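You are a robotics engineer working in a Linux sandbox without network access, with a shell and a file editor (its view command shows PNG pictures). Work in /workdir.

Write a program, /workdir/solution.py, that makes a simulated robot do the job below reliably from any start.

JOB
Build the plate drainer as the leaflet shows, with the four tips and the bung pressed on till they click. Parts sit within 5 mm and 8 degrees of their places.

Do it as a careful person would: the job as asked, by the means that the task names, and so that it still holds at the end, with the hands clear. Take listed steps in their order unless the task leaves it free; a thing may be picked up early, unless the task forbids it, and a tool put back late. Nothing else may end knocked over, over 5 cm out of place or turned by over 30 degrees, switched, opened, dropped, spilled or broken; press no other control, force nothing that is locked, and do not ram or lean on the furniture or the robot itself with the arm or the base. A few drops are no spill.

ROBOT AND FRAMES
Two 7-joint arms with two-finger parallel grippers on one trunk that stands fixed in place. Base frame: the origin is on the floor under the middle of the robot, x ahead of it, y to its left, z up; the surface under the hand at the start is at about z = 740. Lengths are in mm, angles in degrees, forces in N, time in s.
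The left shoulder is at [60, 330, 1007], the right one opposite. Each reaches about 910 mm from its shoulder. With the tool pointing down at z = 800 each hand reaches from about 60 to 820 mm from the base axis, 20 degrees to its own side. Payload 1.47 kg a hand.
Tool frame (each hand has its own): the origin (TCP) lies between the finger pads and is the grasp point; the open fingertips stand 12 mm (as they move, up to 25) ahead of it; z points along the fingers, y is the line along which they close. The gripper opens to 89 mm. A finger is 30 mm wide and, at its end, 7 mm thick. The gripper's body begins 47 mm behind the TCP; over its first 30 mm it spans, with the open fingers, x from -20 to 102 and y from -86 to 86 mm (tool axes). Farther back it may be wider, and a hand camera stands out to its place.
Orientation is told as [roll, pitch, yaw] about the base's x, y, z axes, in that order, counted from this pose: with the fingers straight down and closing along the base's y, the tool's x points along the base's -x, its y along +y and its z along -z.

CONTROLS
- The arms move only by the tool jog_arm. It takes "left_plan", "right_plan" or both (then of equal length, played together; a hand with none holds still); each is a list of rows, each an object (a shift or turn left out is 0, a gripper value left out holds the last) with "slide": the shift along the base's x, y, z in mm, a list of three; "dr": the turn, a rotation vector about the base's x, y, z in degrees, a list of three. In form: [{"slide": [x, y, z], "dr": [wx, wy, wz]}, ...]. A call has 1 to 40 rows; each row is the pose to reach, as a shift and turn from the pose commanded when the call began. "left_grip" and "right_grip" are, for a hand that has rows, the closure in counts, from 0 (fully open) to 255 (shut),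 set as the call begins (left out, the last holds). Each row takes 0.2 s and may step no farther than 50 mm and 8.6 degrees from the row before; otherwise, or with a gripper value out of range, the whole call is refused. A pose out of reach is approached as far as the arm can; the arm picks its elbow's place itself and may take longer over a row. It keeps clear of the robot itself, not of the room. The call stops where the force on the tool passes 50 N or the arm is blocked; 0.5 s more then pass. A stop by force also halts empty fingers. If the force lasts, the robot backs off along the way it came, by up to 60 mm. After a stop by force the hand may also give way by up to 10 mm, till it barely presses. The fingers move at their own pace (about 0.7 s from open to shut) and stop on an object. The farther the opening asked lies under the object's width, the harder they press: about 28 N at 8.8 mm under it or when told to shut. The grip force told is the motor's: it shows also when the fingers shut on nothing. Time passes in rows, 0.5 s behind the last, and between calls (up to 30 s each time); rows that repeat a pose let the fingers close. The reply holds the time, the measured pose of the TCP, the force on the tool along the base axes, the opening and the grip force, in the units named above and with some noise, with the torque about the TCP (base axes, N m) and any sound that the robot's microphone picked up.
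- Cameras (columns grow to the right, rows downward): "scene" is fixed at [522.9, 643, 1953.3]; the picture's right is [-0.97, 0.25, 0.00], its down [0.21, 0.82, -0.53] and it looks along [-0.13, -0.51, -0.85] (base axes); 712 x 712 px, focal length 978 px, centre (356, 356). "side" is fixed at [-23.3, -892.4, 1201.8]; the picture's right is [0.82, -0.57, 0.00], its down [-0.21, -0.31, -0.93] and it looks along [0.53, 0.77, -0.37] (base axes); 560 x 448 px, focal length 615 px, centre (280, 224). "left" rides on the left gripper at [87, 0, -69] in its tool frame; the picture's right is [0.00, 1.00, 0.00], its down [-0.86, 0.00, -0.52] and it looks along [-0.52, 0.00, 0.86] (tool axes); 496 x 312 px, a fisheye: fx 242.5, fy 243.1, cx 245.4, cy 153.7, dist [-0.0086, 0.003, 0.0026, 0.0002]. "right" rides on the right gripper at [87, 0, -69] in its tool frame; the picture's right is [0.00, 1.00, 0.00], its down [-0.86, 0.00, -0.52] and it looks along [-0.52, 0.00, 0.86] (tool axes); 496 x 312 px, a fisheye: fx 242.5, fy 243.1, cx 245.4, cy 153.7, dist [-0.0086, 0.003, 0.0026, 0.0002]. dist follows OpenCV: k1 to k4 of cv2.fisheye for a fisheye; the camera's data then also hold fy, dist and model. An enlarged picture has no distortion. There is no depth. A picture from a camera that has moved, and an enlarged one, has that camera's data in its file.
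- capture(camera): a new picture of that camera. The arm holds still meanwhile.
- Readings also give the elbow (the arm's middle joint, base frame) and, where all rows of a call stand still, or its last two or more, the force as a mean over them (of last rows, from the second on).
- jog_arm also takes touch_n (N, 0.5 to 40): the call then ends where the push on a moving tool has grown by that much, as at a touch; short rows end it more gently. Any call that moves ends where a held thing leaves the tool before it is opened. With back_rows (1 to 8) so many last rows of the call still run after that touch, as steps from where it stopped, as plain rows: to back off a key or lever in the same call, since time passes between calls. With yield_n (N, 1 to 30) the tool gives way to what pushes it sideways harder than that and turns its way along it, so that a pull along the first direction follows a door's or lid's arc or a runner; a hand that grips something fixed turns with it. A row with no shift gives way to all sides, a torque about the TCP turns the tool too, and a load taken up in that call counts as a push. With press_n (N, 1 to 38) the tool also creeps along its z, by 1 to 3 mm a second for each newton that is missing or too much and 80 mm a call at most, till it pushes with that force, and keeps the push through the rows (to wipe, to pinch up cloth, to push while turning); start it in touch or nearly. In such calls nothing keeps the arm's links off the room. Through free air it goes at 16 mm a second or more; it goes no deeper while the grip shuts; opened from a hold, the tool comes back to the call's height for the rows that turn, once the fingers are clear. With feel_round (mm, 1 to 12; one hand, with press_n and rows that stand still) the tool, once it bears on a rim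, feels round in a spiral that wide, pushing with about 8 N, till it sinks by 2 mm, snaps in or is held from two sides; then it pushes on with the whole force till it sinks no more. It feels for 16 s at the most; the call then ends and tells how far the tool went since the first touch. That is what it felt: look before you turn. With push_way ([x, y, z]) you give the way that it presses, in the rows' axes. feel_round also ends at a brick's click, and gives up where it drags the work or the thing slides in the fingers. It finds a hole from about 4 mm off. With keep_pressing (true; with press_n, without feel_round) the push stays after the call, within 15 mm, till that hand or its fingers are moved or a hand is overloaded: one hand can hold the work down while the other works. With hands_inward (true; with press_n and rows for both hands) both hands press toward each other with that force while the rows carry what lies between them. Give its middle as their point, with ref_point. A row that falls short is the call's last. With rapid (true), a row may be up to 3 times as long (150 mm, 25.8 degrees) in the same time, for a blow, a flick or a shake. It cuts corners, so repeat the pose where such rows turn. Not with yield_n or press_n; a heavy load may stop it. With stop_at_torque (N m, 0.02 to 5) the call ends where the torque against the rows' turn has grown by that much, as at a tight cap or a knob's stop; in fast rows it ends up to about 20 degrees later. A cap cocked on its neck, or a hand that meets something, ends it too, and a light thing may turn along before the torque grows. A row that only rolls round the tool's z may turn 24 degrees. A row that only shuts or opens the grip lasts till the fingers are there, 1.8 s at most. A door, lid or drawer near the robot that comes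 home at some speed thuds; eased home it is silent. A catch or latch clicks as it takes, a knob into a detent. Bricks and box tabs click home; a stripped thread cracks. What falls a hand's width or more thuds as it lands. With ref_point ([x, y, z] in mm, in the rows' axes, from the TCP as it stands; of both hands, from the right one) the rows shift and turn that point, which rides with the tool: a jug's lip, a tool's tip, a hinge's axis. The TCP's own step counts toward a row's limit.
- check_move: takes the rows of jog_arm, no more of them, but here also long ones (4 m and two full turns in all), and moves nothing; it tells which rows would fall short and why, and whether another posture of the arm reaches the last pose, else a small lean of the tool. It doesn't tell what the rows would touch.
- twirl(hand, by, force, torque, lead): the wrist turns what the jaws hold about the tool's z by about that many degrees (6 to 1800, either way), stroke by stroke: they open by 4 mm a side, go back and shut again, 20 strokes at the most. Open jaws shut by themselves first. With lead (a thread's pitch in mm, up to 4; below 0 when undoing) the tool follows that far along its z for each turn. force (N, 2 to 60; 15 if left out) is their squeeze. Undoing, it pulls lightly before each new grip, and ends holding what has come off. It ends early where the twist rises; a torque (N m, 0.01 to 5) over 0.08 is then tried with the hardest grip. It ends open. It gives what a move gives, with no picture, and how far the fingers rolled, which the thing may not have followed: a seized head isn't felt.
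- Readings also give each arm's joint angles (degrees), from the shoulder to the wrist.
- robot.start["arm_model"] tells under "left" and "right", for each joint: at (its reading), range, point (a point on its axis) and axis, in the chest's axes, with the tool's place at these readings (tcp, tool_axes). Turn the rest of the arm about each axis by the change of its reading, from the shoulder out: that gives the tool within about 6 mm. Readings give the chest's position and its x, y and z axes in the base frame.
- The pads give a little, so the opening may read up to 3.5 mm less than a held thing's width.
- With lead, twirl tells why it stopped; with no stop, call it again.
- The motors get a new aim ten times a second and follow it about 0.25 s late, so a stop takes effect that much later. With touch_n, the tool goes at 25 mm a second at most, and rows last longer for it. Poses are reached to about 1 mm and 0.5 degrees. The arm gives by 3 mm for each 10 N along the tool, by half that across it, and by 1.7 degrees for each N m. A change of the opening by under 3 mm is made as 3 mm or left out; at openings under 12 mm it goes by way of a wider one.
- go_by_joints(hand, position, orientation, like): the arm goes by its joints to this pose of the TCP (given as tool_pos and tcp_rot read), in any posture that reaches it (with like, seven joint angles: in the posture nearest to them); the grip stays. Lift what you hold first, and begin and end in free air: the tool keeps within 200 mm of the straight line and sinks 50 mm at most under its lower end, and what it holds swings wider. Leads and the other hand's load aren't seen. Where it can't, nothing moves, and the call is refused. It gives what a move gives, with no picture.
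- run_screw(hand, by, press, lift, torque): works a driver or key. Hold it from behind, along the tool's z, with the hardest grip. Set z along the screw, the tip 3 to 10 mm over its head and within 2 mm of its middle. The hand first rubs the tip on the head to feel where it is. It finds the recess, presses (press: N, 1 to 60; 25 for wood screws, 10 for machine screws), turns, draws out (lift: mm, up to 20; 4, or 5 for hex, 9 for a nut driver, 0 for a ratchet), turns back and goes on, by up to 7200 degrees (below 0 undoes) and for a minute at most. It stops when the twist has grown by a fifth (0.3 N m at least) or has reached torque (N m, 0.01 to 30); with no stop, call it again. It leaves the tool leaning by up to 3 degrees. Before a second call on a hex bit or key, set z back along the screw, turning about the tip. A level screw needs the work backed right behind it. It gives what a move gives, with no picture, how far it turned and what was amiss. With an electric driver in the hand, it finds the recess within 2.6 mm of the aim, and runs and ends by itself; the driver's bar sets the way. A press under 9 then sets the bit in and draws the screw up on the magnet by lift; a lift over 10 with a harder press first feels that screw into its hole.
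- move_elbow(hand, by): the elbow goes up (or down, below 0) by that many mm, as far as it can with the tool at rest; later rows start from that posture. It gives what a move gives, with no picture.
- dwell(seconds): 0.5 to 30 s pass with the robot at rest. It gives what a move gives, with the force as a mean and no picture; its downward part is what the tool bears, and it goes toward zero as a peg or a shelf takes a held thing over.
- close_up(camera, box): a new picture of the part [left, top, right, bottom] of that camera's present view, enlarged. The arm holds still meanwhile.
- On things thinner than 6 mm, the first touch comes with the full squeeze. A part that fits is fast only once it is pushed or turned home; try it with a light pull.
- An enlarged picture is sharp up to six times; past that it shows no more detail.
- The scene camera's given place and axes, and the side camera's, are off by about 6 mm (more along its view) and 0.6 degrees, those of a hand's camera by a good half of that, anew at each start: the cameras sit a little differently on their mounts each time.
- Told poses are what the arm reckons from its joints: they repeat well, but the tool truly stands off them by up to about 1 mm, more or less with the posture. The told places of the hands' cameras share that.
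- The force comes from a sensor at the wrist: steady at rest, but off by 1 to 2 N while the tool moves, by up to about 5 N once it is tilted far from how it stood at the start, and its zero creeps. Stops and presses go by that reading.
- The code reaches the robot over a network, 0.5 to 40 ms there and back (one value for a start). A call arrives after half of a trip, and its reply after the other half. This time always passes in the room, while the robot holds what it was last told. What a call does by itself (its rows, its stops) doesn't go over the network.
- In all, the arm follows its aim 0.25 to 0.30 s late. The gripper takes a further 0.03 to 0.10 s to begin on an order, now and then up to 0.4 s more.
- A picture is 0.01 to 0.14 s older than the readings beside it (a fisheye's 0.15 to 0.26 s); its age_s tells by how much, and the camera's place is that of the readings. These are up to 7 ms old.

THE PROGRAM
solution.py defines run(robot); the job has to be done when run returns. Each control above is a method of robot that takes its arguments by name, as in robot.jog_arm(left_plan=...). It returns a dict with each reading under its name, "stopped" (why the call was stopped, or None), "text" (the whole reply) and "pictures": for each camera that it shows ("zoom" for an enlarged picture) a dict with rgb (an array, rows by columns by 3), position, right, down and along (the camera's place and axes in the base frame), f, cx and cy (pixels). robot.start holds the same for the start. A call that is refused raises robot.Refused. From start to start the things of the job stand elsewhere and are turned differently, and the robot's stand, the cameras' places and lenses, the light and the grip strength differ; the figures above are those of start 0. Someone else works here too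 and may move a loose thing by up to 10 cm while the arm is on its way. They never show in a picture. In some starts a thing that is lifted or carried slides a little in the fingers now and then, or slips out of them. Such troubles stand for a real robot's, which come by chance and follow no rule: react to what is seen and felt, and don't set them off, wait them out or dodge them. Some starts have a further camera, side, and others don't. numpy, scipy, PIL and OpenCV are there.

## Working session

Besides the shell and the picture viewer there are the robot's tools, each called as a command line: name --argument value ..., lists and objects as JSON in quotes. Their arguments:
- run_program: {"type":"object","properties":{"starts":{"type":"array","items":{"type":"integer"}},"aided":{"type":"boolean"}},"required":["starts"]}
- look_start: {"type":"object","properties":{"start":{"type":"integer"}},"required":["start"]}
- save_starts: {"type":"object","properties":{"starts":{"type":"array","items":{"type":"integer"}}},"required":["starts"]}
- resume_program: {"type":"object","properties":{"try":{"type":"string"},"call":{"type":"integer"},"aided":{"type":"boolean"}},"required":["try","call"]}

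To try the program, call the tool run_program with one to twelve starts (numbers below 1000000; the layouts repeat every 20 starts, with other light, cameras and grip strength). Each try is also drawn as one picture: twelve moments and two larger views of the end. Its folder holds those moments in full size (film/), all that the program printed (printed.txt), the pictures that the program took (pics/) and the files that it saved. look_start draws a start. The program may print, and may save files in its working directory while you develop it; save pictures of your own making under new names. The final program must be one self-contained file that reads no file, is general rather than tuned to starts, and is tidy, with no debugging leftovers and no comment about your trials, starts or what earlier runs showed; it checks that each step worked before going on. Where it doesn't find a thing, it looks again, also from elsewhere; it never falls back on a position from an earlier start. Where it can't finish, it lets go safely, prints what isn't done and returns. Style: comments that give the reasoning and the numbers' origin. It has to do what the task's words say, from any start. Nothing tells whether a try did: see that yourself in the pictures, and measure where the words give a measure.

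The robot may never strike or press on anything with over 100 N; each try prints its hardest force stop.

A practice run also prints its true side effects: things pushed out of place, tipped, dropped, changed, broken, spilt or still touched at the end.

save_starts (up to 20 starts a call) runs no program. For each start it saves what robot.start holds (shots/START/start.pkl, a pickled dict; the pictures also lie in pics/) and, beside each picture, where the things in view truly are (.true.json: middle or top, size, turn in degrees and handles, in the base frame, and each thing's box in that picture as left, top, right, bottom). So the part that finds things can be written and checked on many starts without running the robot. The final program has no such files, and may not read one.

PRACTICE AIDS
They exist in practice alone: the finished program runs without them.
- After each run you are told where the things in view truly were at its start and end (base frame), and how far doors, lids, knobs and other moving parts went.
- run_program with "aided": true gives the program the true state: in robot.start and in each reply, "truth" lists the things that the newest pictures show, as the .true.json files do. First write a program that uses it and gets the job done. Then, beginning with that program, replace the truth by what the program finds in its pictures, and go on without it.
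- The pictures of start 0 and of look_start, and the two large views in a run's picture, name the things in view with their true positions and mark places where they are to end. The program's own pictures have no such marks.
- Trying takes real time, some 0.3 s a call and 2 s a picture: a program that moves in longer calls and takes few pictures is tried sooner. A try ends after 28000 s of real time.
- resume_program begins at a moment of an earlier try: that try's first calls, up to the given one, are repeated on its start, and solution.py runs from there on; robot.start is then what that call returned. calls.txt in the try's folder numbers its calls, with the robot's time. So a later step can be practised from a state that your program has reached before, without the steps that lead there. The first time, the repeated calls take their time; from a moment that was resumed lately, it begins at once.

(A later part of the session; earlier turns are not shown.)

```bash
cd /workdir && cat src/p4_job.py
```

```text
# ---------------------------------------------------------------- the job

CRUISE = TABLE + 143  # what travels stays above the tallest part, a prong with its tip (130 mm)
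# Survey places (x, y to the hand's own side, lean): the first two see the whole table, the rest see behind things.
SURVEY = [(540, 330, 31), (390, 380, 10)]
SECOND_SURVEY = [(380, 170, 10), (600, 170, 20), (580, 490, 20)]
# Offsets (along, across the fingers) for new tries at a hole; the narrowest, a divider's slot, leaves 0.8 mm a side.
NUDGES = [(0, 0), (0, 0), (0, 0.8), (0, -0.8), (1, 0), (-1, 0), (1, 1), (-1, -1), (1, -1), (-1, 1), (2, 0), (-2, 0)]


class Thing:
    """Something on the table. It goes along with its parent: a stand, the part it sits in, or a hand."""

    def __init__(self, kind, local, parent=None):
        self.kind, self.local, self.parent, self.fitted = kind, local, parent, False

    @property
    def pose(self):
        return self.local if self.parent is None else self.parent.pose @ self.local

    def put(self, T, parent):
        self.local, self.parent = T if parent is None else inv(parent.pose) @ T, parent

    @property
    def points(self):
        return apply(self.pose, self.kind.shape.edges[:, :3])


@dataclass
class Seat:
    """Where a part belongs: `local` on each of its hosts, `depth` below where it first meets them."""
    kind: Kind
    hosts: list
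    locals: list
    depth: float

    @property
    def pose(self):
        """Upright, even where the host leans: what counts is where the part goes in."""
        entries = [host.pose @ raised(local, self.depth) for host, local in zip(self.hosts, self.locals)]
        return raised(flat(*np.mean([T[:3, 3] for T in entries], axis=0), yaw_of(entries[0])), -self.depth)


@dataclass
class Plan:
    cost: float
    hand: Hand = None
    part: Thing = None
    grasp: Grasp = None
    turn: np.ndarray = None  # of the part about its own z, for the grasp


class Job:
    def __init__(self, robot):
        state = dict(robot.start)
        self.hands = [Hand(robot, name, state) for name in ('left', 'right')]
        self.things, self.base = [], None

    # ---- getting about

    def cruising(self, T, load=None):
        """The tool pose straight above or below `T` at which fingers and load clear everything."""
        points = apply(T, [(-16, 0, 26), (16, 0, 26)])
        if load is not None:
            points = np.vstack([points, apply(T @ load[1], load[0].edges[:, :3])])
        return raised(T, CRUISE - points[:, 2].min())

    def load_of(self, hand):
        return next(((t.kind.shape, t.local) for t in self.things if t.parent is hand), None)

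    def rise(self, hand):
        T = self.cruising(hand.aim, self.load_of(hand))
        if T[2, 3] > hand.aim[2, 3] + 3:
            hand.travel(T, step=30)

    def park(self, hand):
        T = tool_pose((330, 500 * hand.side, 1030), 30 * hand.side)
        if norm(hand.pose[:3, 3] - T[:3, 3]) > 20:
            self.fly(hand, T)

    def take_turn(self, hand):
        for other in self.hands:
            if other is not hand:
                self.park(other)

    def fly(self, hand, goal, opening=None):
        """Up, then over everything to `goal`; by a way nearer to the robot where the leaflet is too close."""
        self.rise(hand)
        load, start = self.load_of(hand), hand.aim
        bulk = np.vstack([hand_bulk(89)[::5], apply(load[1], load[0].edges[::3, :3]) if load else np.zeros((0, 3))])

        def room(way):
            rows = hand.rows(way, 45)
            return min([t.kind.shape.distance(apply(inv(t.pose) @ T, bulk)) for t in self.things if t.kind is LEAFLET
                        for T in rows] + [25])

        ways = [[goal]]
        for back in (0, 50, 100):
            x = min(start[0, 3], goal[0, 3]) - back
            ways.append([flat(x - T[0, 3], 0, 0) @ T for T in (start, goal)] + [goal])
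        hand.travel(*(ways[0] if room(ways[0]) == 25 else max(ways, key=lambda way: room(way) // 4)), opening=opening)

    # ---- finding things

    def others(self, thing):
        return [(t.kind.shape, t.pose) for t in self.things if t is not thing]

    def survey(self, places):
        views = []
        for hand in self.hands:
            self.take_turn(hand)
            for x, y, lean in places:
                self.fly(hand, tool_pose((x, y * hand.side, 1030), 0, lean), opening=None if self.load_of(hand) else 89)
                views.append(hand.look())
        return views

    def find(self, kind, count, views, ignore=()):
        """Poses of up to `count` things of a kind. If the views do not show them all, more are added to them."""
        others = [(t.kind.shape, t.pose) for t in self.things if t not in ignore and t.parent not in ignore]
        for places in (SECOND_SURVEY, None):
            found = [fit.pose for merit, fit in search(kind.look, views, count, others)
                     if merit > kind.look.merit - (0 if places else 0.15)]
            if len(found) == count or not places:
                return found
            views += self.survey(places)

    def find_base(self, hand):
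        """From above the table's middle, else from nearer and farther and to either side."""
        for x, y in ((470, 60), (400, -120), (580, 0), (470, 250)):
            self.fly(hand, hand.within_reach(tool_pose((x, y * hand.side, 1030), 0, 15)))
            view = hand.look()
            for _, fit in search(BASE.look, [view], 1, []):
                fit = Fit(BASE.shape, fit.pose, [view], (4, 4, 4, 0.6, 0.6, 1))
                if fit.support > 0.6:
                    return flat(*fit.pose[:2, 3], TABLE, yaw_of(fit.pose)), view
        raise Trouble('the base was not found')

    def calibrate(self, hand):
        """Look at the base from three sides and at the fingers against its plain floor."""
        self.take_turn(hand)
        told = hand.mount
        for _ in range(4):
            hand.mount = told
            base, overview = self.find_base(hand)
            sides = [tool_pose(base[:3, 3] + (0, 0, 165), yaw_of(base) + turn) for turn in (0, 180, 90, 270)]
            lengthways = min(sides[:2], key=lambda T: abs(hand.roll(T))) @ pose((30, 0, 0))
            sights = []
            for T in sorted(sorted(sides, key=lambda T: abs(hand.roll(T)))[:3], key=hand.roll) + [lengthways]:
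                self.fly(hand, hand.within_reach(T), opening=89)
                sights.append([hand.look()])
            if Fit(BASE.shape, base, sights[-1], (4, 4, 4, 0.6, 0.6, 1)).support < 0.6:
                continue
            hand.travel(raised(hand.aim, -65))
            sights[-1], fingers = [hand.look()], []
            for opening in (89, 37):
                hand.grip(opening)
                edges = gripper_shape(hand.opening).edges[:, :3]
                parts = [edges] if opening < 50 else [edges[edges[:, 1] > 0], edges[edges[:, 1] < 0]]
                fingers.append([hand.look(apply(hand.pose, part)) for part in parts])
            base, _ = calibrate(hand, base, sights, [])
            base, agreed = calibrate(hand, base, sights, fingers)
            if agreed:
                floor = overview.project(apply(base, [(x, y, FLOOR) for x in range(-110, 50, 20) for y in range(-60, 30, 20)]))
                floor = floor[overview.inside(floor)].astype(int)
                hand.grey = np.median(overview.rgb[floor[:, 1], floor[:, 0]], axis=0) + 4
                return base, overview
        raise Trouble(f'the {hand.name} camera could not be calibrated on the base')

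    def take_stock(self):
        views = [View(hand, hand.lens) for hand in self.hands] + self.survey(SURVEY)
        for hand in self.hands[::-1]:
            base, overview = self.calibrate(hand)
            views.append(overview)
        self.base = Thing(BASE, base)
        self.things.append(self.base)
        for kind, count in ((LEAFLET, 1), (RAIL, 2), (HOLDER, 1)):
            self.things += [Thing(kind, T) for T in self.find(kind, count, views)]
        for kind, part, slots in STANDS:
            for T in self.find(kind, 1, views):
                stand = Thing(kind, T)
                self.things += [stand] + [Thing(part, flat(x, y, STAND_FLOOR), stand) for x, y in slots]
        for kind, count in ((BUNG, 1), (TIP, 4)):
            self.things += [Thing(kind, T) for T in self.find(kind, count, views)]

    def measure(self, thing, views, play, least, start=None):
        """Fit a thing where it should be, turning about its foot. True, and its pose is updated, if it is there."""
        T = thing.pose if start is None else start
        near = [(shape, where) for shape, where in self.others(thing) if norm(where[:3, 3] - T[:3, 3]) < 330]
        fit = Fit(thing.kind.shape, T, views, np.array(play) * (1, 1, 1, 1, 1, thing.kind.turns == 2), T, near)
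        there = fit.seen > 12 and fit.support > least
        if there:
            thing.put(fit.pose, thing.parent)
        return there

    def measure_on_table(self, thing, views, least=0.5):
        level = flat(*thing.pose[:2, 3], TABLE, yaw_of(thing.pose))
        return self.measure(thing, views, (2, 2, 0.6, 0.15, 0.15, 1), least, level)

    def find_again(self, thing):
        """A thing is not where it was: search the table anew."""
        found = self.find(thing.kind, 1, self.survey(SURVEY), [thing]) if thing.kind.look else []
        if not found:
            raise Trouble(f'the {thing.kind.name} was not found again')
        thing.put(found[0], None)

    # ---- choosing hand and grasp

    def crowding(self, T, opening, ignore):
        """A cost for each thing within 14 mm of the hand; infinite if one would touch it."""
        points, cost = apply(T, hand_bulk(opening)), 0
        if points[:, 2].min() < TABLE + 1.5:
            return np.inf
        for thing in self.things:
            if thing not in ignore:
                own, solids = apply(inv(thing.pose), points), thing.kind.shape.solids
                low, high = (solids[:, :3] - solids[:, 3:6]).min(0), (solids[:, :3] + solids[:, 3:6]).max(0)
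                own = own[((own > low - 14) & (own < high + 14)).all(1)]
                gap = thing.kind.shape.distance(own) if len(own) else 14
                cost += np.inf if gap < 1.5 else (max(14 - gap, 0) / 6) ** 2
        return cost

    def best_turn(self, hand, kind, where, grasp, ignore):
        """The (cost, turn) that suits the hand best, of the turns that leave a part at `where` the same."""
        load, options, best = (kind.shape, inv(grasp.tool)), [], (np.inf, None)
        for k in range(kind.turns):
            turn = flat(0, 0, 0, 360 * k / kind.turns)
            T = where @ turn @ grasp.tool
            options.append((max(hand.effort(T), hand.effort(self.cruising(T, load))), turn, T))
        for effort, turn, T in sorted(options, key=lambda option: option[0]):
            if effort < best[0]:
                best = min(best, (effort + self.crowding(T, grasp.opening, ignore), turn), key=lambda option: option[0])
        return best

    def plan(self, seat, parts):
        best = Plan(np.inf)
        for hand, grasp in itertools.product(self.hands, seat.kind.grasps):
            cost = grasp.cost + 0.4 * (abs(hand.pose[1, 3]) > 480)  # a parked hand has to change places first
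            if cost < best.cost:
                cost += self.best_turn(hand, seat.kind, seat.pose, grasp, parts)[0]
            for part in parts:
                if cost < best.cost:
                    more, turn = self.best_turn(hand, part.kind, part.pose, grasp, [part])
                    best = min(best, Plan(cost + more, hand, part, grasp, turn), key=lambda plan: plan.cost)
        if best.hand is None:
            raise Trouble(f'no hand can bring a {seat.kind.name} to its place')
        return best

    # ---- picking up

    def sight(self, hand, part):
        """Measure a part that is to be picked. False if it, or its stand, is not there."""
        if part.parent is None:
            return self.measure_on_table(part, [hand.look(part.points)], 0.4)
        if not self.measure_on_table(part.parent, [hand.look()], 0.35):
            return False
        return self.measure(part, [hand.look(part.points)], (0.6, 0.6, 0.3, 0.8, 0.8, 0.7), 0.4)

    def pick(self, plan):
        hand, part, grasp = plan.hand, plan.part, plan.grasp
        self.take_turn(hand)
        part.put(part.pose @ plan.turn, part.parent)
        above = part.points[:, 2].max() + 14 - apply(part.pose @ grasp.tool, (0, 0, fingertip(grasp.opening)))[2]
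        self.fly(hand, self.cruising(part.pose @ grasp.tool), opening=grasp.opening)
        there = self.sight(hand, part)
        if there and hand.pose[2, 3] > (part.pose @ grasp.tool)[2, 3] + above + 40:
            hand.travel(raised(part.pose @ grasp.tool, above + 15), step=30)
            there = self.sight(hand, part)
        if not there:
            self.find_again(part.parent or part)
            raise Trouble(f'the {part.kind.name} had been moved')
        T = part.pose @ grasp.tool
        hand.travel(raised(T, above - 6), step=10)
        if hand.move(T, step=5, touch_n=4):
            raise Trouble(f'the fingers met something on their way down to the {part.kind.name}')
        hand.grip(0)
        if not grasp.width - 3.5 < hand.opening < grasp.width + 1.5:
            hand.grip(grasp.opening)
            raise Trouble(f'the fingers did not shut on the {part.kind.name}')
        # The pads draw the part into their middle plane; along them it stays where it was seen.
        x, _, z, _, pitch, _ = twist(inv(hand.pose) @ T)
        part.local, part.parent = pose((x, 0, z), (0, pitch, 0)) @ inv(grasp.tool), hand
        hand.travel(raised(hand.aim, 30), step=8)

    # ---- putting in

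    def measure_held(self, hand, part, view):
        """Between the pads a part can shift along the tool's x and z and swing about its y."""
        axes = hand.pose @ pose((0, 0, 15))
        fit = Fit(part.kind.shape, part.pose, [view], (1, 0.3, 1, 0.4, 1, 0.5), axes, self.others(part))
        if fit.support < 0.35:
            raise Trouble(f'the {part.kind.name} is not in the fingers as it was')
        part.put(fit.pose, hand)

    def measure_seat(self, hand, part, seat):
        wide = hand.look()
        if not self.measure_on_table(self.base, [wide]):
            self.find_again(self.base)
            raise Trouble('the base had been moved')
        mouth = apply(raised(seat.pose, seat.depth - 8), part.kind.shape.edges[:, :3] * (1.3, 1.3, 0))
        close = hand.look(np.vstack([part.points, mouth]))
        for host in seat.hosts:
            if host is self.base:
                self.measure_on_table(host, [wide, close])
            elif not self.measure(host, [close], self.play_of(host), 0.35):
                raise Trouble(f'the {host.kind.name} is not in its place')
        self.measure_held(hand, part, close)

    def play_of(self, part):
        """Seated parts have half a millimetre of play; slender ones may lean in it by up to 3 degrees."""
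        lean = 1.5 if part.kind in (PRONG, HOOP, TIP) else 0.3
        return 0.6, 0.6, 0.4, lean, lean, 0.6

    def lower(self, hand, T, depth):
        """From `depth` + 3 above `T` down to a touch; slowly where the part enters and where it lands."""
        heights = np.r_[np.arange(depth + 1.5, depth - 5, -1.5), np.arange(depth - 8, 4, -5), np.arange(3, -4.5, -1.5)]
        heights = np.minimum.accumulate(heights)
        touched = hand.play([raised(T, h) for h in heights[heights < hand.aim[2, 3] - T[2, 3]]], touch_n=4)
        return touched, hand.pose[2, 3] - T[2, 3]

    def press(self, hand, part):
        for force in part.kind.presses:
            hand.play([hand.aim] * 8, press_n=force, push_way=[0, 0, -1])
            if 'snap' in hand.state['text'] or 'click' in hand.state['text']:
                return True
        return False

    def insert(self, hand, part, grasp, seat):
        held = Grasp(inv(part.local), grasp.width, grasp.opening, 0)
        turn = self.best_turn(hand, part.kind, seat.pose, held, [part])[1]
        if turn is None:
            raise Trouble(f'the {part.kind.name} cannot be brought to its place as it is held')

        def tool(height, nudge=(0, 0)):
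            return raised(seat.pose, height) @ turn @ flat(*nudge, 0) @ inv(part.local)

        self.fly(hand, self.cruising(tool(0), self.load_of(hand)))
        if not self.measure_on_table(self.base, [hand.look()]):
            self.find_again(self.base)
            raise Trouble('the base had been moved')
        for nudge in NUDGES:
            hand.travel(tool(seat.depth + 16), step=25)
            if hand.opening < grasp.width - 3.5:
                raise Trouble(f'the {part.kind.name} slipped out')
            self.measure_seat(hand, part, seat)
            hand.travel(tool(seat.depth + 8, nudge), step=8)
            hand.travel(tool(seat.depth + 3, nudge), step=5)
            touched, left = self.lower(hand, tool(0, nudge), seat.depth)
            if part.kind.presses:
                if left < seat.depth - 0.8 and self.press(hand, part):
                    break
            else:
                for _ in range(2):
                    if touched and 3 < left < seat.depth - 3:
                        touched, left = self.lower(hand, tool(0, nudge), seat.depth)
                if left < 3:
                    break
        else:
            raise Trouble(f'the {part.kind.name} does not go in')
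        hand.grip(grasp.opening)
        part.put(seat.hosts[0].pose @ seat.locals[0], seat.hosts[0])
        part.fitted = True
        hand.travel(raised(hand.aim, 30), step=10)
        self.rise(hand)
        if not self.measure(part, [hand.look(part.points)], self.play_of(part), 0.3):
            raise Trouble(f'the {part.kind.name} is not seen in its place')

    def fill(self, seat):
        for _ in range(4):
            try:
                part = next((t for t in self.things if t.parent in self.hands), None)
                if part is None:
                    plan = self.plan(seat, [t for t in self.things if t.kind is seat.kind and not t.fitted])
                    self.pick(plan)
                self.insert(plan.hand, plan.part, plan.grasp, seat)
                return plan.part
            except Trouble as trouble:
                print(f'Trying again: {trouble}.')
        raise Trouble(f'a {seat.kind.name} could not be fitted')

    def build(self):
        """The leaflet's steps 2 to 8; the base of step 1 stays where it lies."""
        def in_base(kind, x, y, z, depth, yaw=0):
            return self.fill(Seat(kind, [self.base], [flat(x, y, z, yaw)], depth))

        rails = [in_base(RAIL, x, y, FLOOR, 16) for x, y in RAIL_SEATS]
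        for x in RAIL_HOLES:
            self.fill(Seat(HOOP, rails, [flat(x, -42, 0, 90), flat(x, 42, 0, 90)], 22))
        in_base(BUNG, *DRAIN, 8.5, 9.5)
        prongs = [in_base(PRONG, x, y, FLOOR, 22) for x, y in SOCKETS]
        for prong in prongs:
            self.fill(Seat(TIP, [prong], [flat(0, 0, 104)], 10))
        holder = in_base(HOLDER, *POCKET, FLOOR, 12, 90)
        for x in (-15, 15):
            self.fill(Seat(DIVIDER, [holder], [flat(x, 0, 3, 90)], 84))


def run(robot):
    job = Job(robot)
    try:
        job.take_stock()
        job.build()
        print('The plate drainer is built.')
    except Trouble as trouble:
        print(f'Not finished: {trouble}.')
    for hand in job.hands:
        job.park(hand)
```

```bash
cd /workdir && cat src/dbg0.py src/dbg1.py dev/off.py
```

```text
# ================= development only
import pickle, time
VIEWS = []
def LOG(*a):
    with open('log.txt', 'a') as f: print(*a, file=f)
_look, _play = Hand.look, Hand.play
def look(self, points=None):
    v = _look(self, points); v.n = len(VIEWS)
    VIEWS.append(dict(hand=self.name, tool=v.tool, opening=self.opening, mount=self.mount, t=self.state['t'], tag=TAG[0],
                      pic=dict(f=v.focal[0], fy=v.focal[1], cx=v.centre[0] + .5, cy=v.centre[1] + .5, dist=v.dist)))
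    cv2.imwrite('v%03d.png' % v.n, v.rgb[:, :, ::-1]); pickle.dump(VIEWS, open('views.pkl', 'wb'))
    LOG('   look v%03d' % v.n, self.name, TAG[0])
    return v
def play(self, rows, opening=None, **o):
    r = _play(self, rows, opening, **o); s = self.state; h = self.name
    extra = [l[:170] for l in s['text'].split('\n') if l and not l.startswith(('left_', 'right_', 'chest', 't:', 'left joints', 'right joints'))]
    miss = inv(rows[-1]) @ self.pose
    LOG('   %s t%.1f n%d' % (h[0], s['t'], len(rows)), s[h + '_tool_pos'], 'hd%.0f ln%.0f' % (yaw_of(self.pose @ DOWN), tilt_of(self.pose @ DOWN)), 'miss', np.round(twist(miss), 1).tolist(),
        'F', s[h + '_ft_force'], 'op', s[h + '_opening'], 'st%.0f el%.0f j7 %.0f' % (self.stretch(self.pose), s[h + '_elbow'][2], s[h + '_joint angles'][6]), o or '', extra or '')
    return r
TAG = ['']
Hand.look, Hand.play = look, play
import traceback
_fit = Fit.__init__
QUIET = [0]
def fit_init(self, shape, T, views, play, axes=None, others=()):
    _fit(self, shape, T, views, play, axes, others)
    if not QUIET[0]:
        name = next((k.name for k in ALLK if k.shape is shape), 'other')
        LOG('     fit', name, [getattr(v, 'n', -1) for v in views], 'sup %.2f n %d' % (self.support, self.seen), np.round(self.change, 1).tolist())
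        FITS.append(dict(name=name, T=T, views=[getattr(v, 'n', -1) for v in views], play=play, axes=self.axes, out=self.pose, support=self.support,
                         others=[(next((k.name for k in ALLK if k.shape is s), None), w) for s, w in others]))
        pickle.dump(FITS, open('fits.pkl', 'wb'))
FITS = []
Fit.__init__ = fit_init
ALLK = [LEAFLET, BASE, RAIL, HOOP, BUNG, PRONG, TIP, HOLDER, DIVIDER] + [s[0] for s in STANDS]
_search = search
def search(look, views, count, others, *a, **k):
    QUIET[0] += 1; r = _search(look, views, count, others, *a, **k); QUIET[0] -= 1
    LOG('  search', look.colour, look.height, [('%.2f/%.2f' % (m, f.support), np.round(twist(f.pose)).astype(int).tolist()) for m, f in r])
    return r
def _wrap(name):
    f = getattr(Job, name)
    def g(self, *a, **k):
        kind = next((x.kind.name for x in a if hasattr(x, 'kind')), '') or next((x.part.kind.name for x in a if isinstance(x, Plan)), '')
        TAG[0] = name + ' ' + kind
        LOG('==', name, kind, 't=%.0f' % self.hands[0].state['t'])
        try: r = f(self, *a, **k)
        except Trouble as t: LOG('!! TROUBLE in', name, t); raise
        if isinstance(r, Plan): LOG('   plan', r.hand.name, 'cost %.1f' % r.cost, 'lean %.0f' % tilt_of(r.grasp.tool @ DOWN), 'at', np.round(r.part.pose[:3, 3]).tolist(), 'w', r.grasp.width)
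        return r
    setattr(Job, name, g)
for _n in ('calibrate', 'survey', 'plan', 'pick', 'insert', 'find_again'): _wrap(_n)
_lower = Job.lower
def lower(self, hand, T, depth):
    r = _lower(self, hand, T, depth); LOG('   LOWER touched', bool(r[0]), 'left %.1f of %.1f' % (r[1], depth)); return r
Job.lower = lower
_run = run
def run(robot):
    try: _run(robot)
    except Exception: LOG(traceback.format_exc()); print(traceback.format_exc()[-700:])
"""Offline harness: loads the program's sources and the saved views of a run."""
import pickle, glob, time, json, sys, os
def build(*names):
    return ''.join(open('/workdir/src/%s.py' % n).read() for n in names)
exec(compile(build('p1_geom', 'p1b_kit', 'p2_view', 'p2b_search', 'p3_hand'), 'lib', 'exec'))
np.set_printoptions(suppress=True, precision=2, linewidth=170)
class FH: pass
def load(d):
    L = pickle.load(open(d + '/views.pkl', 'rb')); H = {}; V = []
    for n, e in enumerate(L):
        h = H.get(e['hand'])
        if h is None:
            h = H[e['hand']] = FH(); h.name = e['hand']; h.mount = e['mount']; h.grey = np.array([128., 128, 128]); h.told = e['mount']
        h.pose, h.opening = e['tool'], e['opening']
        v = View(h, dict(e['pic'], rgb=cv2.imread(d + '/v%03d.png' % n)[:, :, ::-1].copy())); v.tag = e['tag']; v.n = n; v.e = e; V.append(v)
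    return H, V
def truth(st):
    T = {}
    for f in glob.glob('/workdir/shots/%d/pics/*.true.json' % (st % 20)):
        for t in json.load(open(f))['things']: T[t['name'], tuple(t['centre'])] = t
    return list(T.values())
def draw(v, items, sc=1.5):
    im = cv2.resize(v.rgb[:, :, ::-1], None, fx=sc, fy=sc, interpolation=cv2.INTER_CUBIC)
    for k, (s, T) in enumerate(items):
        for q in Outline(v, s, T, T, []).pixels:
            cv2.circle(im, tuple((((q + .5) * sc - .5) * 16).astype(int)), 12, [(0, 0, 255), (0, 255, 0), (255, 0, 255), (0, 255, 255)][k % 4], -1, cv2.LINE_AA, 4)
    return im
def sheet(ims, cols, name='/workdir/tmp/a.png'):
    h = max(i.shape[0] for i in ims); w = max(i.shape[1] for i in ims)
    M = np.zeros((-(-len(ims) // cols) * h, cols * w, 3), np.uint8)
    for k, i in enumerate(ims): M[k // cols * h:k // cols * h + i.shape[0], k % cols * w:k % cols * w + i.shape[1]] = i
    cv2.imwrite(name, M)
RUNS = sorted(glob.glob('/workdir/runs/00[78]_start*'), key=lambda d: int(d.split('start')[1]))
```

run_program --starts '[0,4]'

```text
start 0: the program ran to its end; ended at 182 s after 125 calls; force stops 0; side effects: none; picture: runs/009_start0/film.png
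truly, at the start (base frame, mm): drip base middle [445.0, -97.0, 754.0], turned -85.0 degrees; hoop rail middle [281.0, 15.0, 751.0], turned -87.0 degrees; hoop rail middle [266.0, -236.0, 751.0], turned 107.0 degrees; plate hoop middle [333.0, 203.0, 798.0], turned -5.0 degrees; plate hoop middle [366.0, 201.0, 798.0], turned -5.0 degrees; plate hoop middle [400.0, 198.0, 798.0], turned -5.0 degrees; plate hoop middle [434.0, 195.0, 798.0], turned -5.0 degrees; plate hoop middle [468.0, 192.0, 798.0], turned -5.0 degrees; plate hoop middle [502.0, 190.0, 798.0], turned -5.0 degrees; glass prong middle [387.0, -320.0, 801.0], turned -88.0 degrees; glass prong middle [431.0, -319.0, 801.0], turned -88.0 degrees; glass prong middle [474.0, -317.0, 801.0], turned -88.0 degrees; glass prong middle [518.0, -316.0, 801.0], turned -88.0 degrees; cutlery holder middle [628.0, -349.0, 784.0], turned -64.0 degrees; cutlery divider middle [447.0, -400.0, 795.0], turned -93.0 degrees; cutlery divider middle [483.0, -402.0, 795.0], turned -93.0 degrees
truly, at the end (base frame, mm): drip base middle [445.0, -97.0, 754.0], turned -85.0 degrees; hoop rail middle [361.0, -66.0, 758.0], turned -85.0 degrees; hoop rail middle [445.0, -59.0, 758.0], turned 95.0 degrees; plate hoop middle [333.0, 203.0, 798.0], turned -5.0 degrees; plate hoop middle [366.0, 201.0, 798.0], turned -5.0 degrees; plate hoop middle [400.0, 198.0, 798.0], turned -5.0 degrees; plate hoop middle [434.0, 195.0, 798.0], turned -5.0 degrees; plate hoop middle [468.0, 192.0, 798.0], turned -5.0 degrees; plate hoop middle [397.0, 11.0, 801.0], turned 95.0 degrees; glass prong middle [387.0, -320.0, 801.0], turned -88.0 degrees; glass prong middle [431.0, -319.0, 801.0], turned -88.0 degrees; glass prong middle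 [474.0, -317.0, 801.0], turned -88.0 degrees; glass prong middle [518.0, -316.0, 801.0], turned -88.0 degrees; cutlery holder middle [628.0, -349.0, 784.0], turned -64.0 degrees; cutlery divider middle [447.0, -400.0, 795.0], turned -93.0 degrees; cutlery divider middle [483.0, -402.0, 795.0], turned -93.0 degrees
Trying again: no hand can bring a hoop to its place.
Trying again: no hand can bring a hoop to its place.
Trying again: no hand can bring a hoop to its place.
Trying again: no hand can bring a hoop to its place.
Not finished: a hoop could not be fitted.

start 4: the program ran to its end; ended at 245 s after 167 calls; force stops 0; side effects: none; picture: runs/009_start4/film.png
truly, at the start (base frame, mm): drip base middle [468.0, 17.0, 754.0], turned -87.0 degrees; hoop rail middle [273.0, 136.0, 751.0], turned -88.0 degrees; hoop rail middle [264.0, -120.0, 751.0], turned -100.0 degrees; plate hoop middle [389.0, 289.0, 798.0], turned -3.0 degrees; plate hoop middle [423.0, 287.0, 798.0], turned -3.0 degrees; plate hoop middle [457.0, 285.0, 798.0], turned -3.0 degrees; plate hoop middle [491.0, 284.0, 798.0], turned -3.0 degrees; plate hoop middle [525.0, 282.0, 798.0], turned -3.0 degrees; plate hoop middle [559.0, 280.0, 798.0], turned -3.0 degrees; glass prong middle [406.0, -213.0, 801.0], turned -88.0 degrees; glass prong middle [450.0, -211.0, 801.0], turned -88.0 degrees; glass prong middle [494.0, -209.0, 801.0], turned -88.0 degrees; glass prong middle [538.0, -207.0, 801.0], turned -88.0 degrees; cutlery holder middle [681.0, -219.0, 784.0], turned 106.0 degrees; cutlery divider middle [361.0, -315.0, 795.0], turned -83.0 degrees; cutlery divider middle [397.0, -311.0, 795.0], turned -83.0 degrees
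truly, at the end (base frame, mm): drip base middle [468.0, 17.0, 754.0], turned -87.0 degrees; hoop rail middle [385.0, 52.0, 758.0], turned -87.0 degrees; hoop rail middle [469.0, 56.0, 758.0], turned -87.0 degrees; plate hoop middle [389.0, 289.0, 798.0], turned -3.0 degrees; plate hoop middle [423.0, 287.0, 798.0], turned -3.0 degrees; plate hoop middle [457.0, 285.0, 798.0], turned -3.0 degrees; plate hoop middle [427.0, 67.0, 801.0], turned 92.0 degrees; plate hoop middle [425.0, 99.0, 801.0], turned 93.0 degrees; plate hoop middle [423.0, 129.0, 801.0], turned 93.0 degrees; glass prong middle [406.0, -213.0, 801.0], turned -88.0 degrees; glass prong middle [450.0, -211.0, 801.0], turned -88.0 degrees; glass prong middle [494.0, -209.0, 801.0], turned -88.0 degrees; glass prong middle [538.0, -207.0, 801.0], turned -88.0 degrees; cutlery holder middle [681.0, -219.0, 784.0], turned 106.0 degrees; cutlery divider middle [361.0, -315.0, 795.0], turned -83.0 degrees; cutlery divider middle [397.0, -311.0, 795.0], turned -83.0 degrees
Trying again: no hand can bring a hoop to its place.
Trying again: no hand can bring a hoop to its place.
Trying again: no hand can bring a hoop to its place.
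Trying again: no hand can bring a hoop to its place.
Not finished: a hoop could not be fitted.
```

```bash
cd /workdir && ls runs/009_start0 | head -30 && grep -n "== plan" runs/009_start0/log.txt | head -3 && awk '/== plan/{f=1} f' runs/009_start0/log.txt | cut -c1-230
```

```text
calls.txt
film
film.png
fits.pkl
log.txt
pics
printed.txt
solution.py
v000.png
v001.png
v002.png
v003.png
v004.png
v005.png
v006.png
v007.png
v008.png
v009.png
v010.png
v011.png
v012.png
v013.png
v014.png
v015.png
v016.png
v017.png
v018.png
v019.png
v020.png
v021.png
93:== plan rail t=82
127:== plan rail t=128
160:== plan hoop t=151
== plan rail t=82
   plan left cost 0.0 lean 0 at [265.0, -237.0, 739.0] w 22
== pick rail t=82
   l t104.5 n4 [449.2, -125.1, 909.6] hd-85 ln0 miss [0.2, -0.2, -0.6, 0.1, -0.0, -0.0] F [0.1, 0.0, 0.5] op 36.7 st544 el1226 j7 -20  
   l t106.2 n6 [265.2, -236.0, 909.4] hd-73 ln0 miss [-0.5, -0.1, -0.4, -0.1, -0.2, 0.0] F [0.5, 0.0, 0.0] op 33.7 st548 el1224 j7 12  
   look v022 left pick rail
     fit rail [22] sup 0.97 n 220 [0.3, 0.2, 0.6, -0.0, -0.0, -0.7]
   l t107.9 n5 [265.4, -237.1, 815.5] hd-74 ln0 miss [0.3, 0.2, 0.5, -0.1, -0.1, -0.1] F [-0.1, 0.0, 0.1] op 33.7 st531 el1196 j7 15  
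   look v023 left pick rail
     fit rail [23] sup 0.96 n 218 [-0.1, 1.6, 0.3, -0.0, -0.1, 0.2]
   l t109.3 n4 [266.8, -235.8, 794.5] hd-74 ln0 miss [-0.4, 0.1, 0.2, 0.3, 0.1, 0.1] F [0.1, 0.2, 0.1] op 33.7 st527 el1189 j7 16  
   l t110.8 n5 [267.0, -236.3, 778.9] hd-74 ln0 miss [0.1, 0.1, -0.1, 0.3, 0.1, 0.1] F [0.2, 0.2, 0.2] op 33.7 st526 el1182 j7 16 {'touch_n': 4} 
   l t111.9 n2 [267.3, -236.3, 779.2] hd-74 ln0 miss [0.2, -0.3, -0.4, -0.2, -0.1, 0.0] F [0.2, 0.5, 0.3] op 22.0 st528 el1182 j7 16  
   l t113.5 n5 [267.5, -236.6, 808.9] hd-74 ln0 miss [0.4, -0.2, 0.1, -0.1, -0.1, 0.0] F [0.0, -0.1, -0.6] op 22.0 st530 el1194 j7 14  
== insert rail t=114
   l t115.0 n5 [267.7, -236.8, 922.3] hd-74 ln0 miss [0.5, -0.3, -0.2, -0.1, -0.1, 0.0] F [0.3, -0.1, -0.5] op 22.0 st553 el1226 j7 10  
   l t117.0 n7 [445.3, -58.1, 921.7] hd-86 ln0 miss [-0.2, 0.2, 0.2, -0.0, 0.2, 0.1] F [0.3, 0.0, -0.8] op 22.0 st498 el1263 j7 -28  
   look v024 left insert rail
     fit base [24] sup 0.89 n 519 [-0.5, 0.5, 0.0, 0.1, 0.1, 0.1]
   l t118.8 n6 [445.5, -57.5, 817.4] hd-86 ln0 miss [-0.3, 0.4, 0.6, -0.0, 0.3, 0.3] F [0.3, 0.0, -0.6] op 22.0 st474 el1235 j7 -24  
   look v025 left insert rail
     fit base [25] sup 0.89 n 364 [0.8, -1.1, 0.4, 0.1, -0.0, -0.2]
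   look v026 left insert rail
     fit base [25, 26] sup 0.89 n 708 [0.1, -0.1, 0.5, 0.2, 0.0, 0.0]
     fit rail [26] sup 0.95 n 190 [0.2, 0.1, -0.5, -0.0, -0.0, 0.1]
   l t120.0 n2 [444.9, -58.1, 810.2] hd-85 ln0 miss [-0.5, 0.0, -0.3, 0.2, -0.3, -0.3] F [0.3, 0.1, -0.8] op 22.0 st474 el1233 j7 -22  
   l t121.1 n3 [445.0, -59.3, 805.1] hd-86 ln0 miss [0.7, 0.0, -0.2, -0.1, 0.2, -0.2] F [-0.1, 0.0, -0.4] op 22.0 st473 el1230 j7 -22  
   l t123.9 n11 [445.0, -58.6, 786.2] hd-86 ln0 miss [0.0, -0.0, -3.3, -0.1, -0.1, -0.0] F [0.0, -0.5, 0.1] op 22.0 st473 el1223 j7 -21 {'touch_n': 4} ["stopped in row 11 (left hand): the force on the tool changed by as much as wa
   LOWER touched True left 0.3 of 16.0
   l t125.0 n2 [445.2, -58.3, 786.1] hd-86 ln0 miss [-0.3, -0.2, 0.1, 0.1, -0.0, 0.0] F [0.1, 0.3, 0.4] op 33.7 st472 el1223 j7 -21  
   l t126.4 n4 [445.0, -58.7, 815.8] hd-86 ln0 miss [0.2, 0.1, 0.3, 0.0, 0.0, 0.0] F [0.1, 0.4, 0.0] op 33.7 st475 el1234 j7 -23  
   l t127.9 n5 [445.0, -58.6, 909.5] hd-86 ln0 miss [0.0, 0.1, -0.5, 0.0, 0.0, 0.0] F [0.2, 0.0, 0.3] op 33.7 st495 el1261 j7 -28  
   look v027 left insert rail
     fit rail [27] sup 0.98 n 220 [0.2, 0.6, 0.3, -0.1, 0.1, -0.0]
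== plan rail t=128
   plan left cost 3.0 lean 0 at [279.0, 17.0, 738.0] w 22
== pick rail t=128
   l t129.8 n6 [279.2, 17.9, 908.6] hd-87 ln0 miss [-1.0, -0.0, 0.4, 0.0, -0.1, 0.2] F [0.0, 0.3, 0.2] op 33.7 st340 el1296 j7 -45  
   look v028 left pick rail
     fit rail [28] sup 0.99 n 220 [1.2, 1.5, 0.4, -0.0, 0.0, -0.6]
   l t131.3 n5 [280.9, 15.4, 816.0] hd-88 ln0 miss [0.4, -0.1, -0.2, 0.1, -0.2, 0.1] F [0.1, 0.2, 0.0] op 33.7 st314 el1300 j7 -33  
   look v029 left pick rail
     fit rail [29] sup 0.98 n 218 [0.5, 0.3, 0.4, -0.0, -0.0, -0.0]
   l t132.8 n4 [281.3, 15.3, 794.6] hd-88 ln0 miss [0.1, -0.2, 0.3, 0.0, 0.3, 0.1] F [0.4, 0.1, 0.2] op 33.7 st310 el1296 j7 -28  
   l t134.3 n5 [280.8, 15.5, 778.4] hd-88 ln0 miss [-0.1, 0.3, 0.6, 0.0, 0.3, 0.1] F [0.5, 0.1, 0.4] op 33.7 st308 el1291 j7 -21 {'touch_n': 4} 
   l t135.4 n2 [280.7, 15.4, 778.6] hd-88 ln0 miss [0.0, 0.3, 0.1, 0.1, -0.3, 0.1] F [0.2, 0.2, 0.2] op 22.0 st309 el1290 j7 -20  
   l t137.0 n5 [281.3, 15.1, 808.7] hd-88 ln0 miss [0.3, -0.5, -0.1, 0.1, -0.2, 0.0] F [0.1, 0.0, -0.7] op 22.0 st313 el1299 j7 -31  
== insert rail t=137
   l t138.5 n5 [280.8, 15.7, 921.9] hd-88 ln0 miss [-0.4, 0.2, -0.6, -0.1, 0.1, 0.0] F [0.2, 0.1, -0.6] op 22.0 st348 el1294 j7 -47  
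   l t139.9 n4 [361.4, -64.6, 921.3] hd-86 ln0 miss [0.0, -0.3, -0.1, 0.2, 0.0, -0.4] F [0.3, 0.6, -0.6] op 22.0 st450 el1286 j7 -23  
   look v030 left insert rail
     fit base [30] sup 0.86 n 382 [0.2, 0.0, 0.1, 0.1, -0.0, 0.0]
   l t141.7 n6 [361.1, -64.6, 816.8] hd-86 ln0 miss [-0.2, 0.0, 0.4, -0.2, 0.3, 0.1] F [0.2, 0.0, -0.2] op 22.0 st424 el1258 j7 -15  
   look v031 left insert rail
     fit base [31] sup 0.79 n 327 [0.3, 0.1, 0.5, 0.1, 0.0, 0.0]
   look v032 left insert rail
     fit base [31, 32] sup 0.81 n 493 [-0.1, -0.1, 0.5, 0.1, 0.1, -0.0]
     fit rail [32] sup 0.96 n 190 [-0.3, 0.1, -0.1, -0.0, -0.1, 0.1]
   l t142.9 n2 [361.2, -65.1, 809.1] hd-85 ln0 miss [-0.2, -0.0, 0.4, -0.0, -0.2, -0.3] F [0.3, 0.2, -0.5] op 22.0 st425 el1255 j7 -14  
   l t143.8 n2 [361.0, -65.4, 804.8] hd-86 ln0 miss [0.1, 0.2, -0.3, -0.0, -0.2, 0.3] F [0.0, 0.0, -0.3] op 22.0 st425 el1253 j7 -14  
   l t146.7 n11 [361.3, -66.0, 785.8] hd-86 ln0 miss [0.7, -0.0, -3.3, -0.0, 0.1, -0.0] F [0.2, 0.1, 0.2] op 22.0 st423 el1244 j7 -11 {'touch_n': 4} ["stopped in row 11 (left hand): the force on the tool changed by as much as was 
   LOWER touched True left 0.3 of 16.0
   l t147.8 n2 [361.3, -66.0, 785.8] hd-86 ln0 miss [0.0, 0.0, 0.0, 0.0, 0.0, -0.0] F [0.3, 0.1, 0.1] op 33.7 st423 el1244 j7 -11  
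   l t149.2 n4 [361.1, -65.4, 815.8] hd-86 ln0 miss [-0.6, 0.2, 0.0, 0.0, 0.0, -0.0] F [0.4, 0.1, 0.0] op 33.7 st425 el1256 j7 -14  
   l t150.7 n5 [361.4, -65.3, 909.0] hd-86 ln0 miss [-0.4, -0.2, 0.0, 0.0, 0.0, -0.0] F [0.2, 0.1, -0.2] op 33.7 st447 el1283 j7 -22  
   look v033 left insert rail
     fit rail [33] sup 0.98 n 220 [0.0, 0.2, 0.2, -0.0, 0.0, -0.1]
== plan hoop t=151
   plan left cost 1.1 lean 0 at [502.0, 191.0, 743.0] w 4.8
== pick hoop t=151
   l t153.1 n8 [502.1, 191.8, 908.9] hd-95 ln0 miss [-0.7, -0.3, 0.1, 0.1, 0.3, -0.1] F [0.2, 0.0, -0.1] op 16.5 st414 el1297 j7 -76  
   look v034 left pick hoop
     fit hoop stand [34] sup 0.80 n 214 [-1.0, -0.6, 0.3, -0.0, 0.0, -0.0]
   look v035 left pick hoop
     fit hoop [35] sup 0.81 n 122 [0.0, -0.3, -0.0, -0.2, 0.0, 0.2]
   l t154.6 n4 [502.1, 189.1, 881.9] hd-95 ln0 miss [0.9, 0.1, 0.7, 0.1, 0.0, 0.1] F [0.3, 0.1, 0.3] op 16.5 st407 el1293 j7 -73  
   l t156.3 n6 [502.0, 189.8, 858.3] hd-95 ln0 miss [0.2, 0.3, 0.2, 0.1, 0.0, 0.1] F [0.5, 0.0, 0.2] op 16.5 st401 el1289 j7 -71 {'touch_n': 4} 
   l t157.4 n2 [502.0, 189.8, 858.4] hd-95 ln0 miss [0.1, 0.1, 0.0, 0.1, 0.0, 0.0] F [0.4, -0.1, 0.2] op 4.8 st400 el1289 j7 -71  
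   l t159.0 n5 [502.2, 189.8, 888.5] hd-95 ln0 miss [0.0, -0.1, -0.1, 0.1, 0.0, 0.0] F [0.1, 0.2, -0.4] op 4.8 st409 el1294 j7 -74  
== insert hoop t=159
   l t160.5 n5 [501.9, 189.9, 997.1] hd-95 ln0 miss [-0.1, 0.2, -0.5, 0.0, -0.1, 0.0] F [0.4, 0.0, -0.5] op 4.8 st454 el1302 j7 -79  
   l t163.9 n14 [398.1, 13.2, 997.2] hd4 ln0 miss [-0.1, -0.6, -0.6, -0.2, 0.2, 0.1] F [0.0, 0.1, -0.2] op 4.8 st453 el1301 j7 43  
   look v036 left insert hoop
     fit base [36] sup 0.81 n 751 [-1.2, 0.3, 0.8, -0.0, -0.1, 0.0]
   l t165.5 n5 [398.5, 13.7, 899.4] hd4 ln0 miss [0.0, 0.2, 0.6, -0.1, -0.0, 0.1] F [0.5, 0.6, 0.1] op 4.8 st411 el1293 j7 55  
   look v037 left insert hoop
     fit base [37] sup 0.83 n 573 [0.1, 0.3, 0.8, -0.0, -0.2, 0.1]
   look v038 left insert hoop
     fit rail [38] sup 0.93 n 170 [-0.1, -0.5, -0.1, 0.1, -0.1, -0.0]
     fit rail [38] sup 0.84 n 185 [0.4, 0.2, -0.1, 0.1, 0.0, -0.0]
     fit hoop [38] sup 0.69 n 129 [-0.2, -0.0, -0.1, 0.1, -0.3, 0.4]
   l t166.7 n2 [399.3, 13.5, 891.5] hd5 ln0 miss [0.8, 0.2, 0.3, 0.0, -0.3, -0.3] F [0.3, 0.3, -0.1] op 4.8 st409 el1291 j7 57  
   l t167.6 n2 [398.7, 14.0, 886.8] hd5 ln1 miss [0.2, -0.3, 0.0, -0.1, 0.2, -0.2] F [0.2, 0.3, 0.0] op 4.8 st405 el1291 j7 58  
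   l t169.2 n12 [398.6, 13.0, 882.9] hd5 ln0 miss [0.2, 0.7, -24.1, -0.1, 0.1, -0.2] F [-0.3, 0.3, 0.0] op 4.8 st405 el1290 j7 58 {'touch_n': 4} ["stopped in row 5 (left hand): the force on the tool changed by as much as was asked
   LOWER touched True left 21.1 of 22.0
   l t170.1 n2 [397.7, 14.3, 899.8] hd4 ln0 miss [-0.8, -0.7, 0.0, 0.1, -0.4, 0.2] F [0.4, 0.2, -0.3] op 4.8 st411 el1294 j7 55  
   look v039 left insert hoop
     fit base [39] sup 0.83 n 631 [0.6, -0.3, 0.5, -0.0, -0.2, -0.1]
   look v040 left insert hoop
     fit rail [40] sup 0.94 n 172 [-0.0, 0.0, -0.1, -0.0, -0.1, -0.0]
     fit rail [40] sup 0.83 n 191 [0.0, 0.1, -0.1, 0.1, -0.0, 0.1]
     fit hoop [40] sup 0.68 n 130 [0.1, -0.1, 0.1, 0.6, 0.2, 0.3]
   l t171.5 n3 [398.6, 13.5, 892.0] hd5 ln1 miss [0.4, -0.3, -0.5, 0.0, 0.2, 0.0] F [0.4, 0.0, 0.0] op 4.8 st406 el1293 j7 56  
   l t172.6 n3 [398.6, 13.4, 886.8] hd5 ln1 miss [0.4, -0.2, -0.3, 0.0, 0.2, 0.0] F [0.3, 0.3, -0.3] op 4.8 st405 el1292 j7 57  
   l t175.7 n12 [398.0, 13.2, 861.4] hd5 ln1 miss [-0.2, -0.0, -2.9, 0.0, 0.2, 0.0] F [-0.1, 0.5, 0.8] op 4.8 st397 el1285 j7 61 {'touch_n': 4} ["stopped in row 12 (left hand): the force on the tool changed by as much as was asked
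   LOWER touched True left -0.1 of 22.0
   l t176.8 n2 [398.2, 13.1, 861.4] hd5 ln1 miss [0.2, 0.1, 0.0, 0.2, -0.4, -0.0] F [0.2, 0.3, 0.1] op 16.7 st399 el1284 j7 60  
   l t178.1 n4 [398.1, 13.0, 891.5] hd5 ln1 miss [-0.0, 0.2, -0.1, 0.1, -0.2, -0.0] F [0.2, -0.1, 0.1] op 16.7 st408 el1292 j7 56  
   l t179.1 n2 [397.4, 12.8, 909.0] hd5 ln1 miss [-0.7, 0.2, 0.0, 0.0, -0.1, -0.0] F [0.2, 0.1, -0.1] op 16.7 st414 el1296 j7 53  
   look v041 left insert hoop
     fit hoop [41] sup 0.81 n 128 [-0.1, 0.1, -0.0, 2.8, 0.0, 0.1]
== plan hoop t=179
!! TROUBLE in plan no hand can bring a hoop to its place
== plan hoop t=179
!! TROUBLE in plan no hand can bring a hoop to its place
== plan hoop t=179
!! TROUBLE in plan no hand can bring a hoop to its place
== plan hoop t=179
!! TROUBLE in plan no hand can bring a hoop to its place
   l t182.4 n13 [329.5, 500.4, 1029.7] hd30 ln0 miss [-0.2, -0.6, 0.3, 0.0, -0.1, 0.2] F [0.3, -0.1, -0.2] op 16.7 st363 el1284 j7 -6  
```

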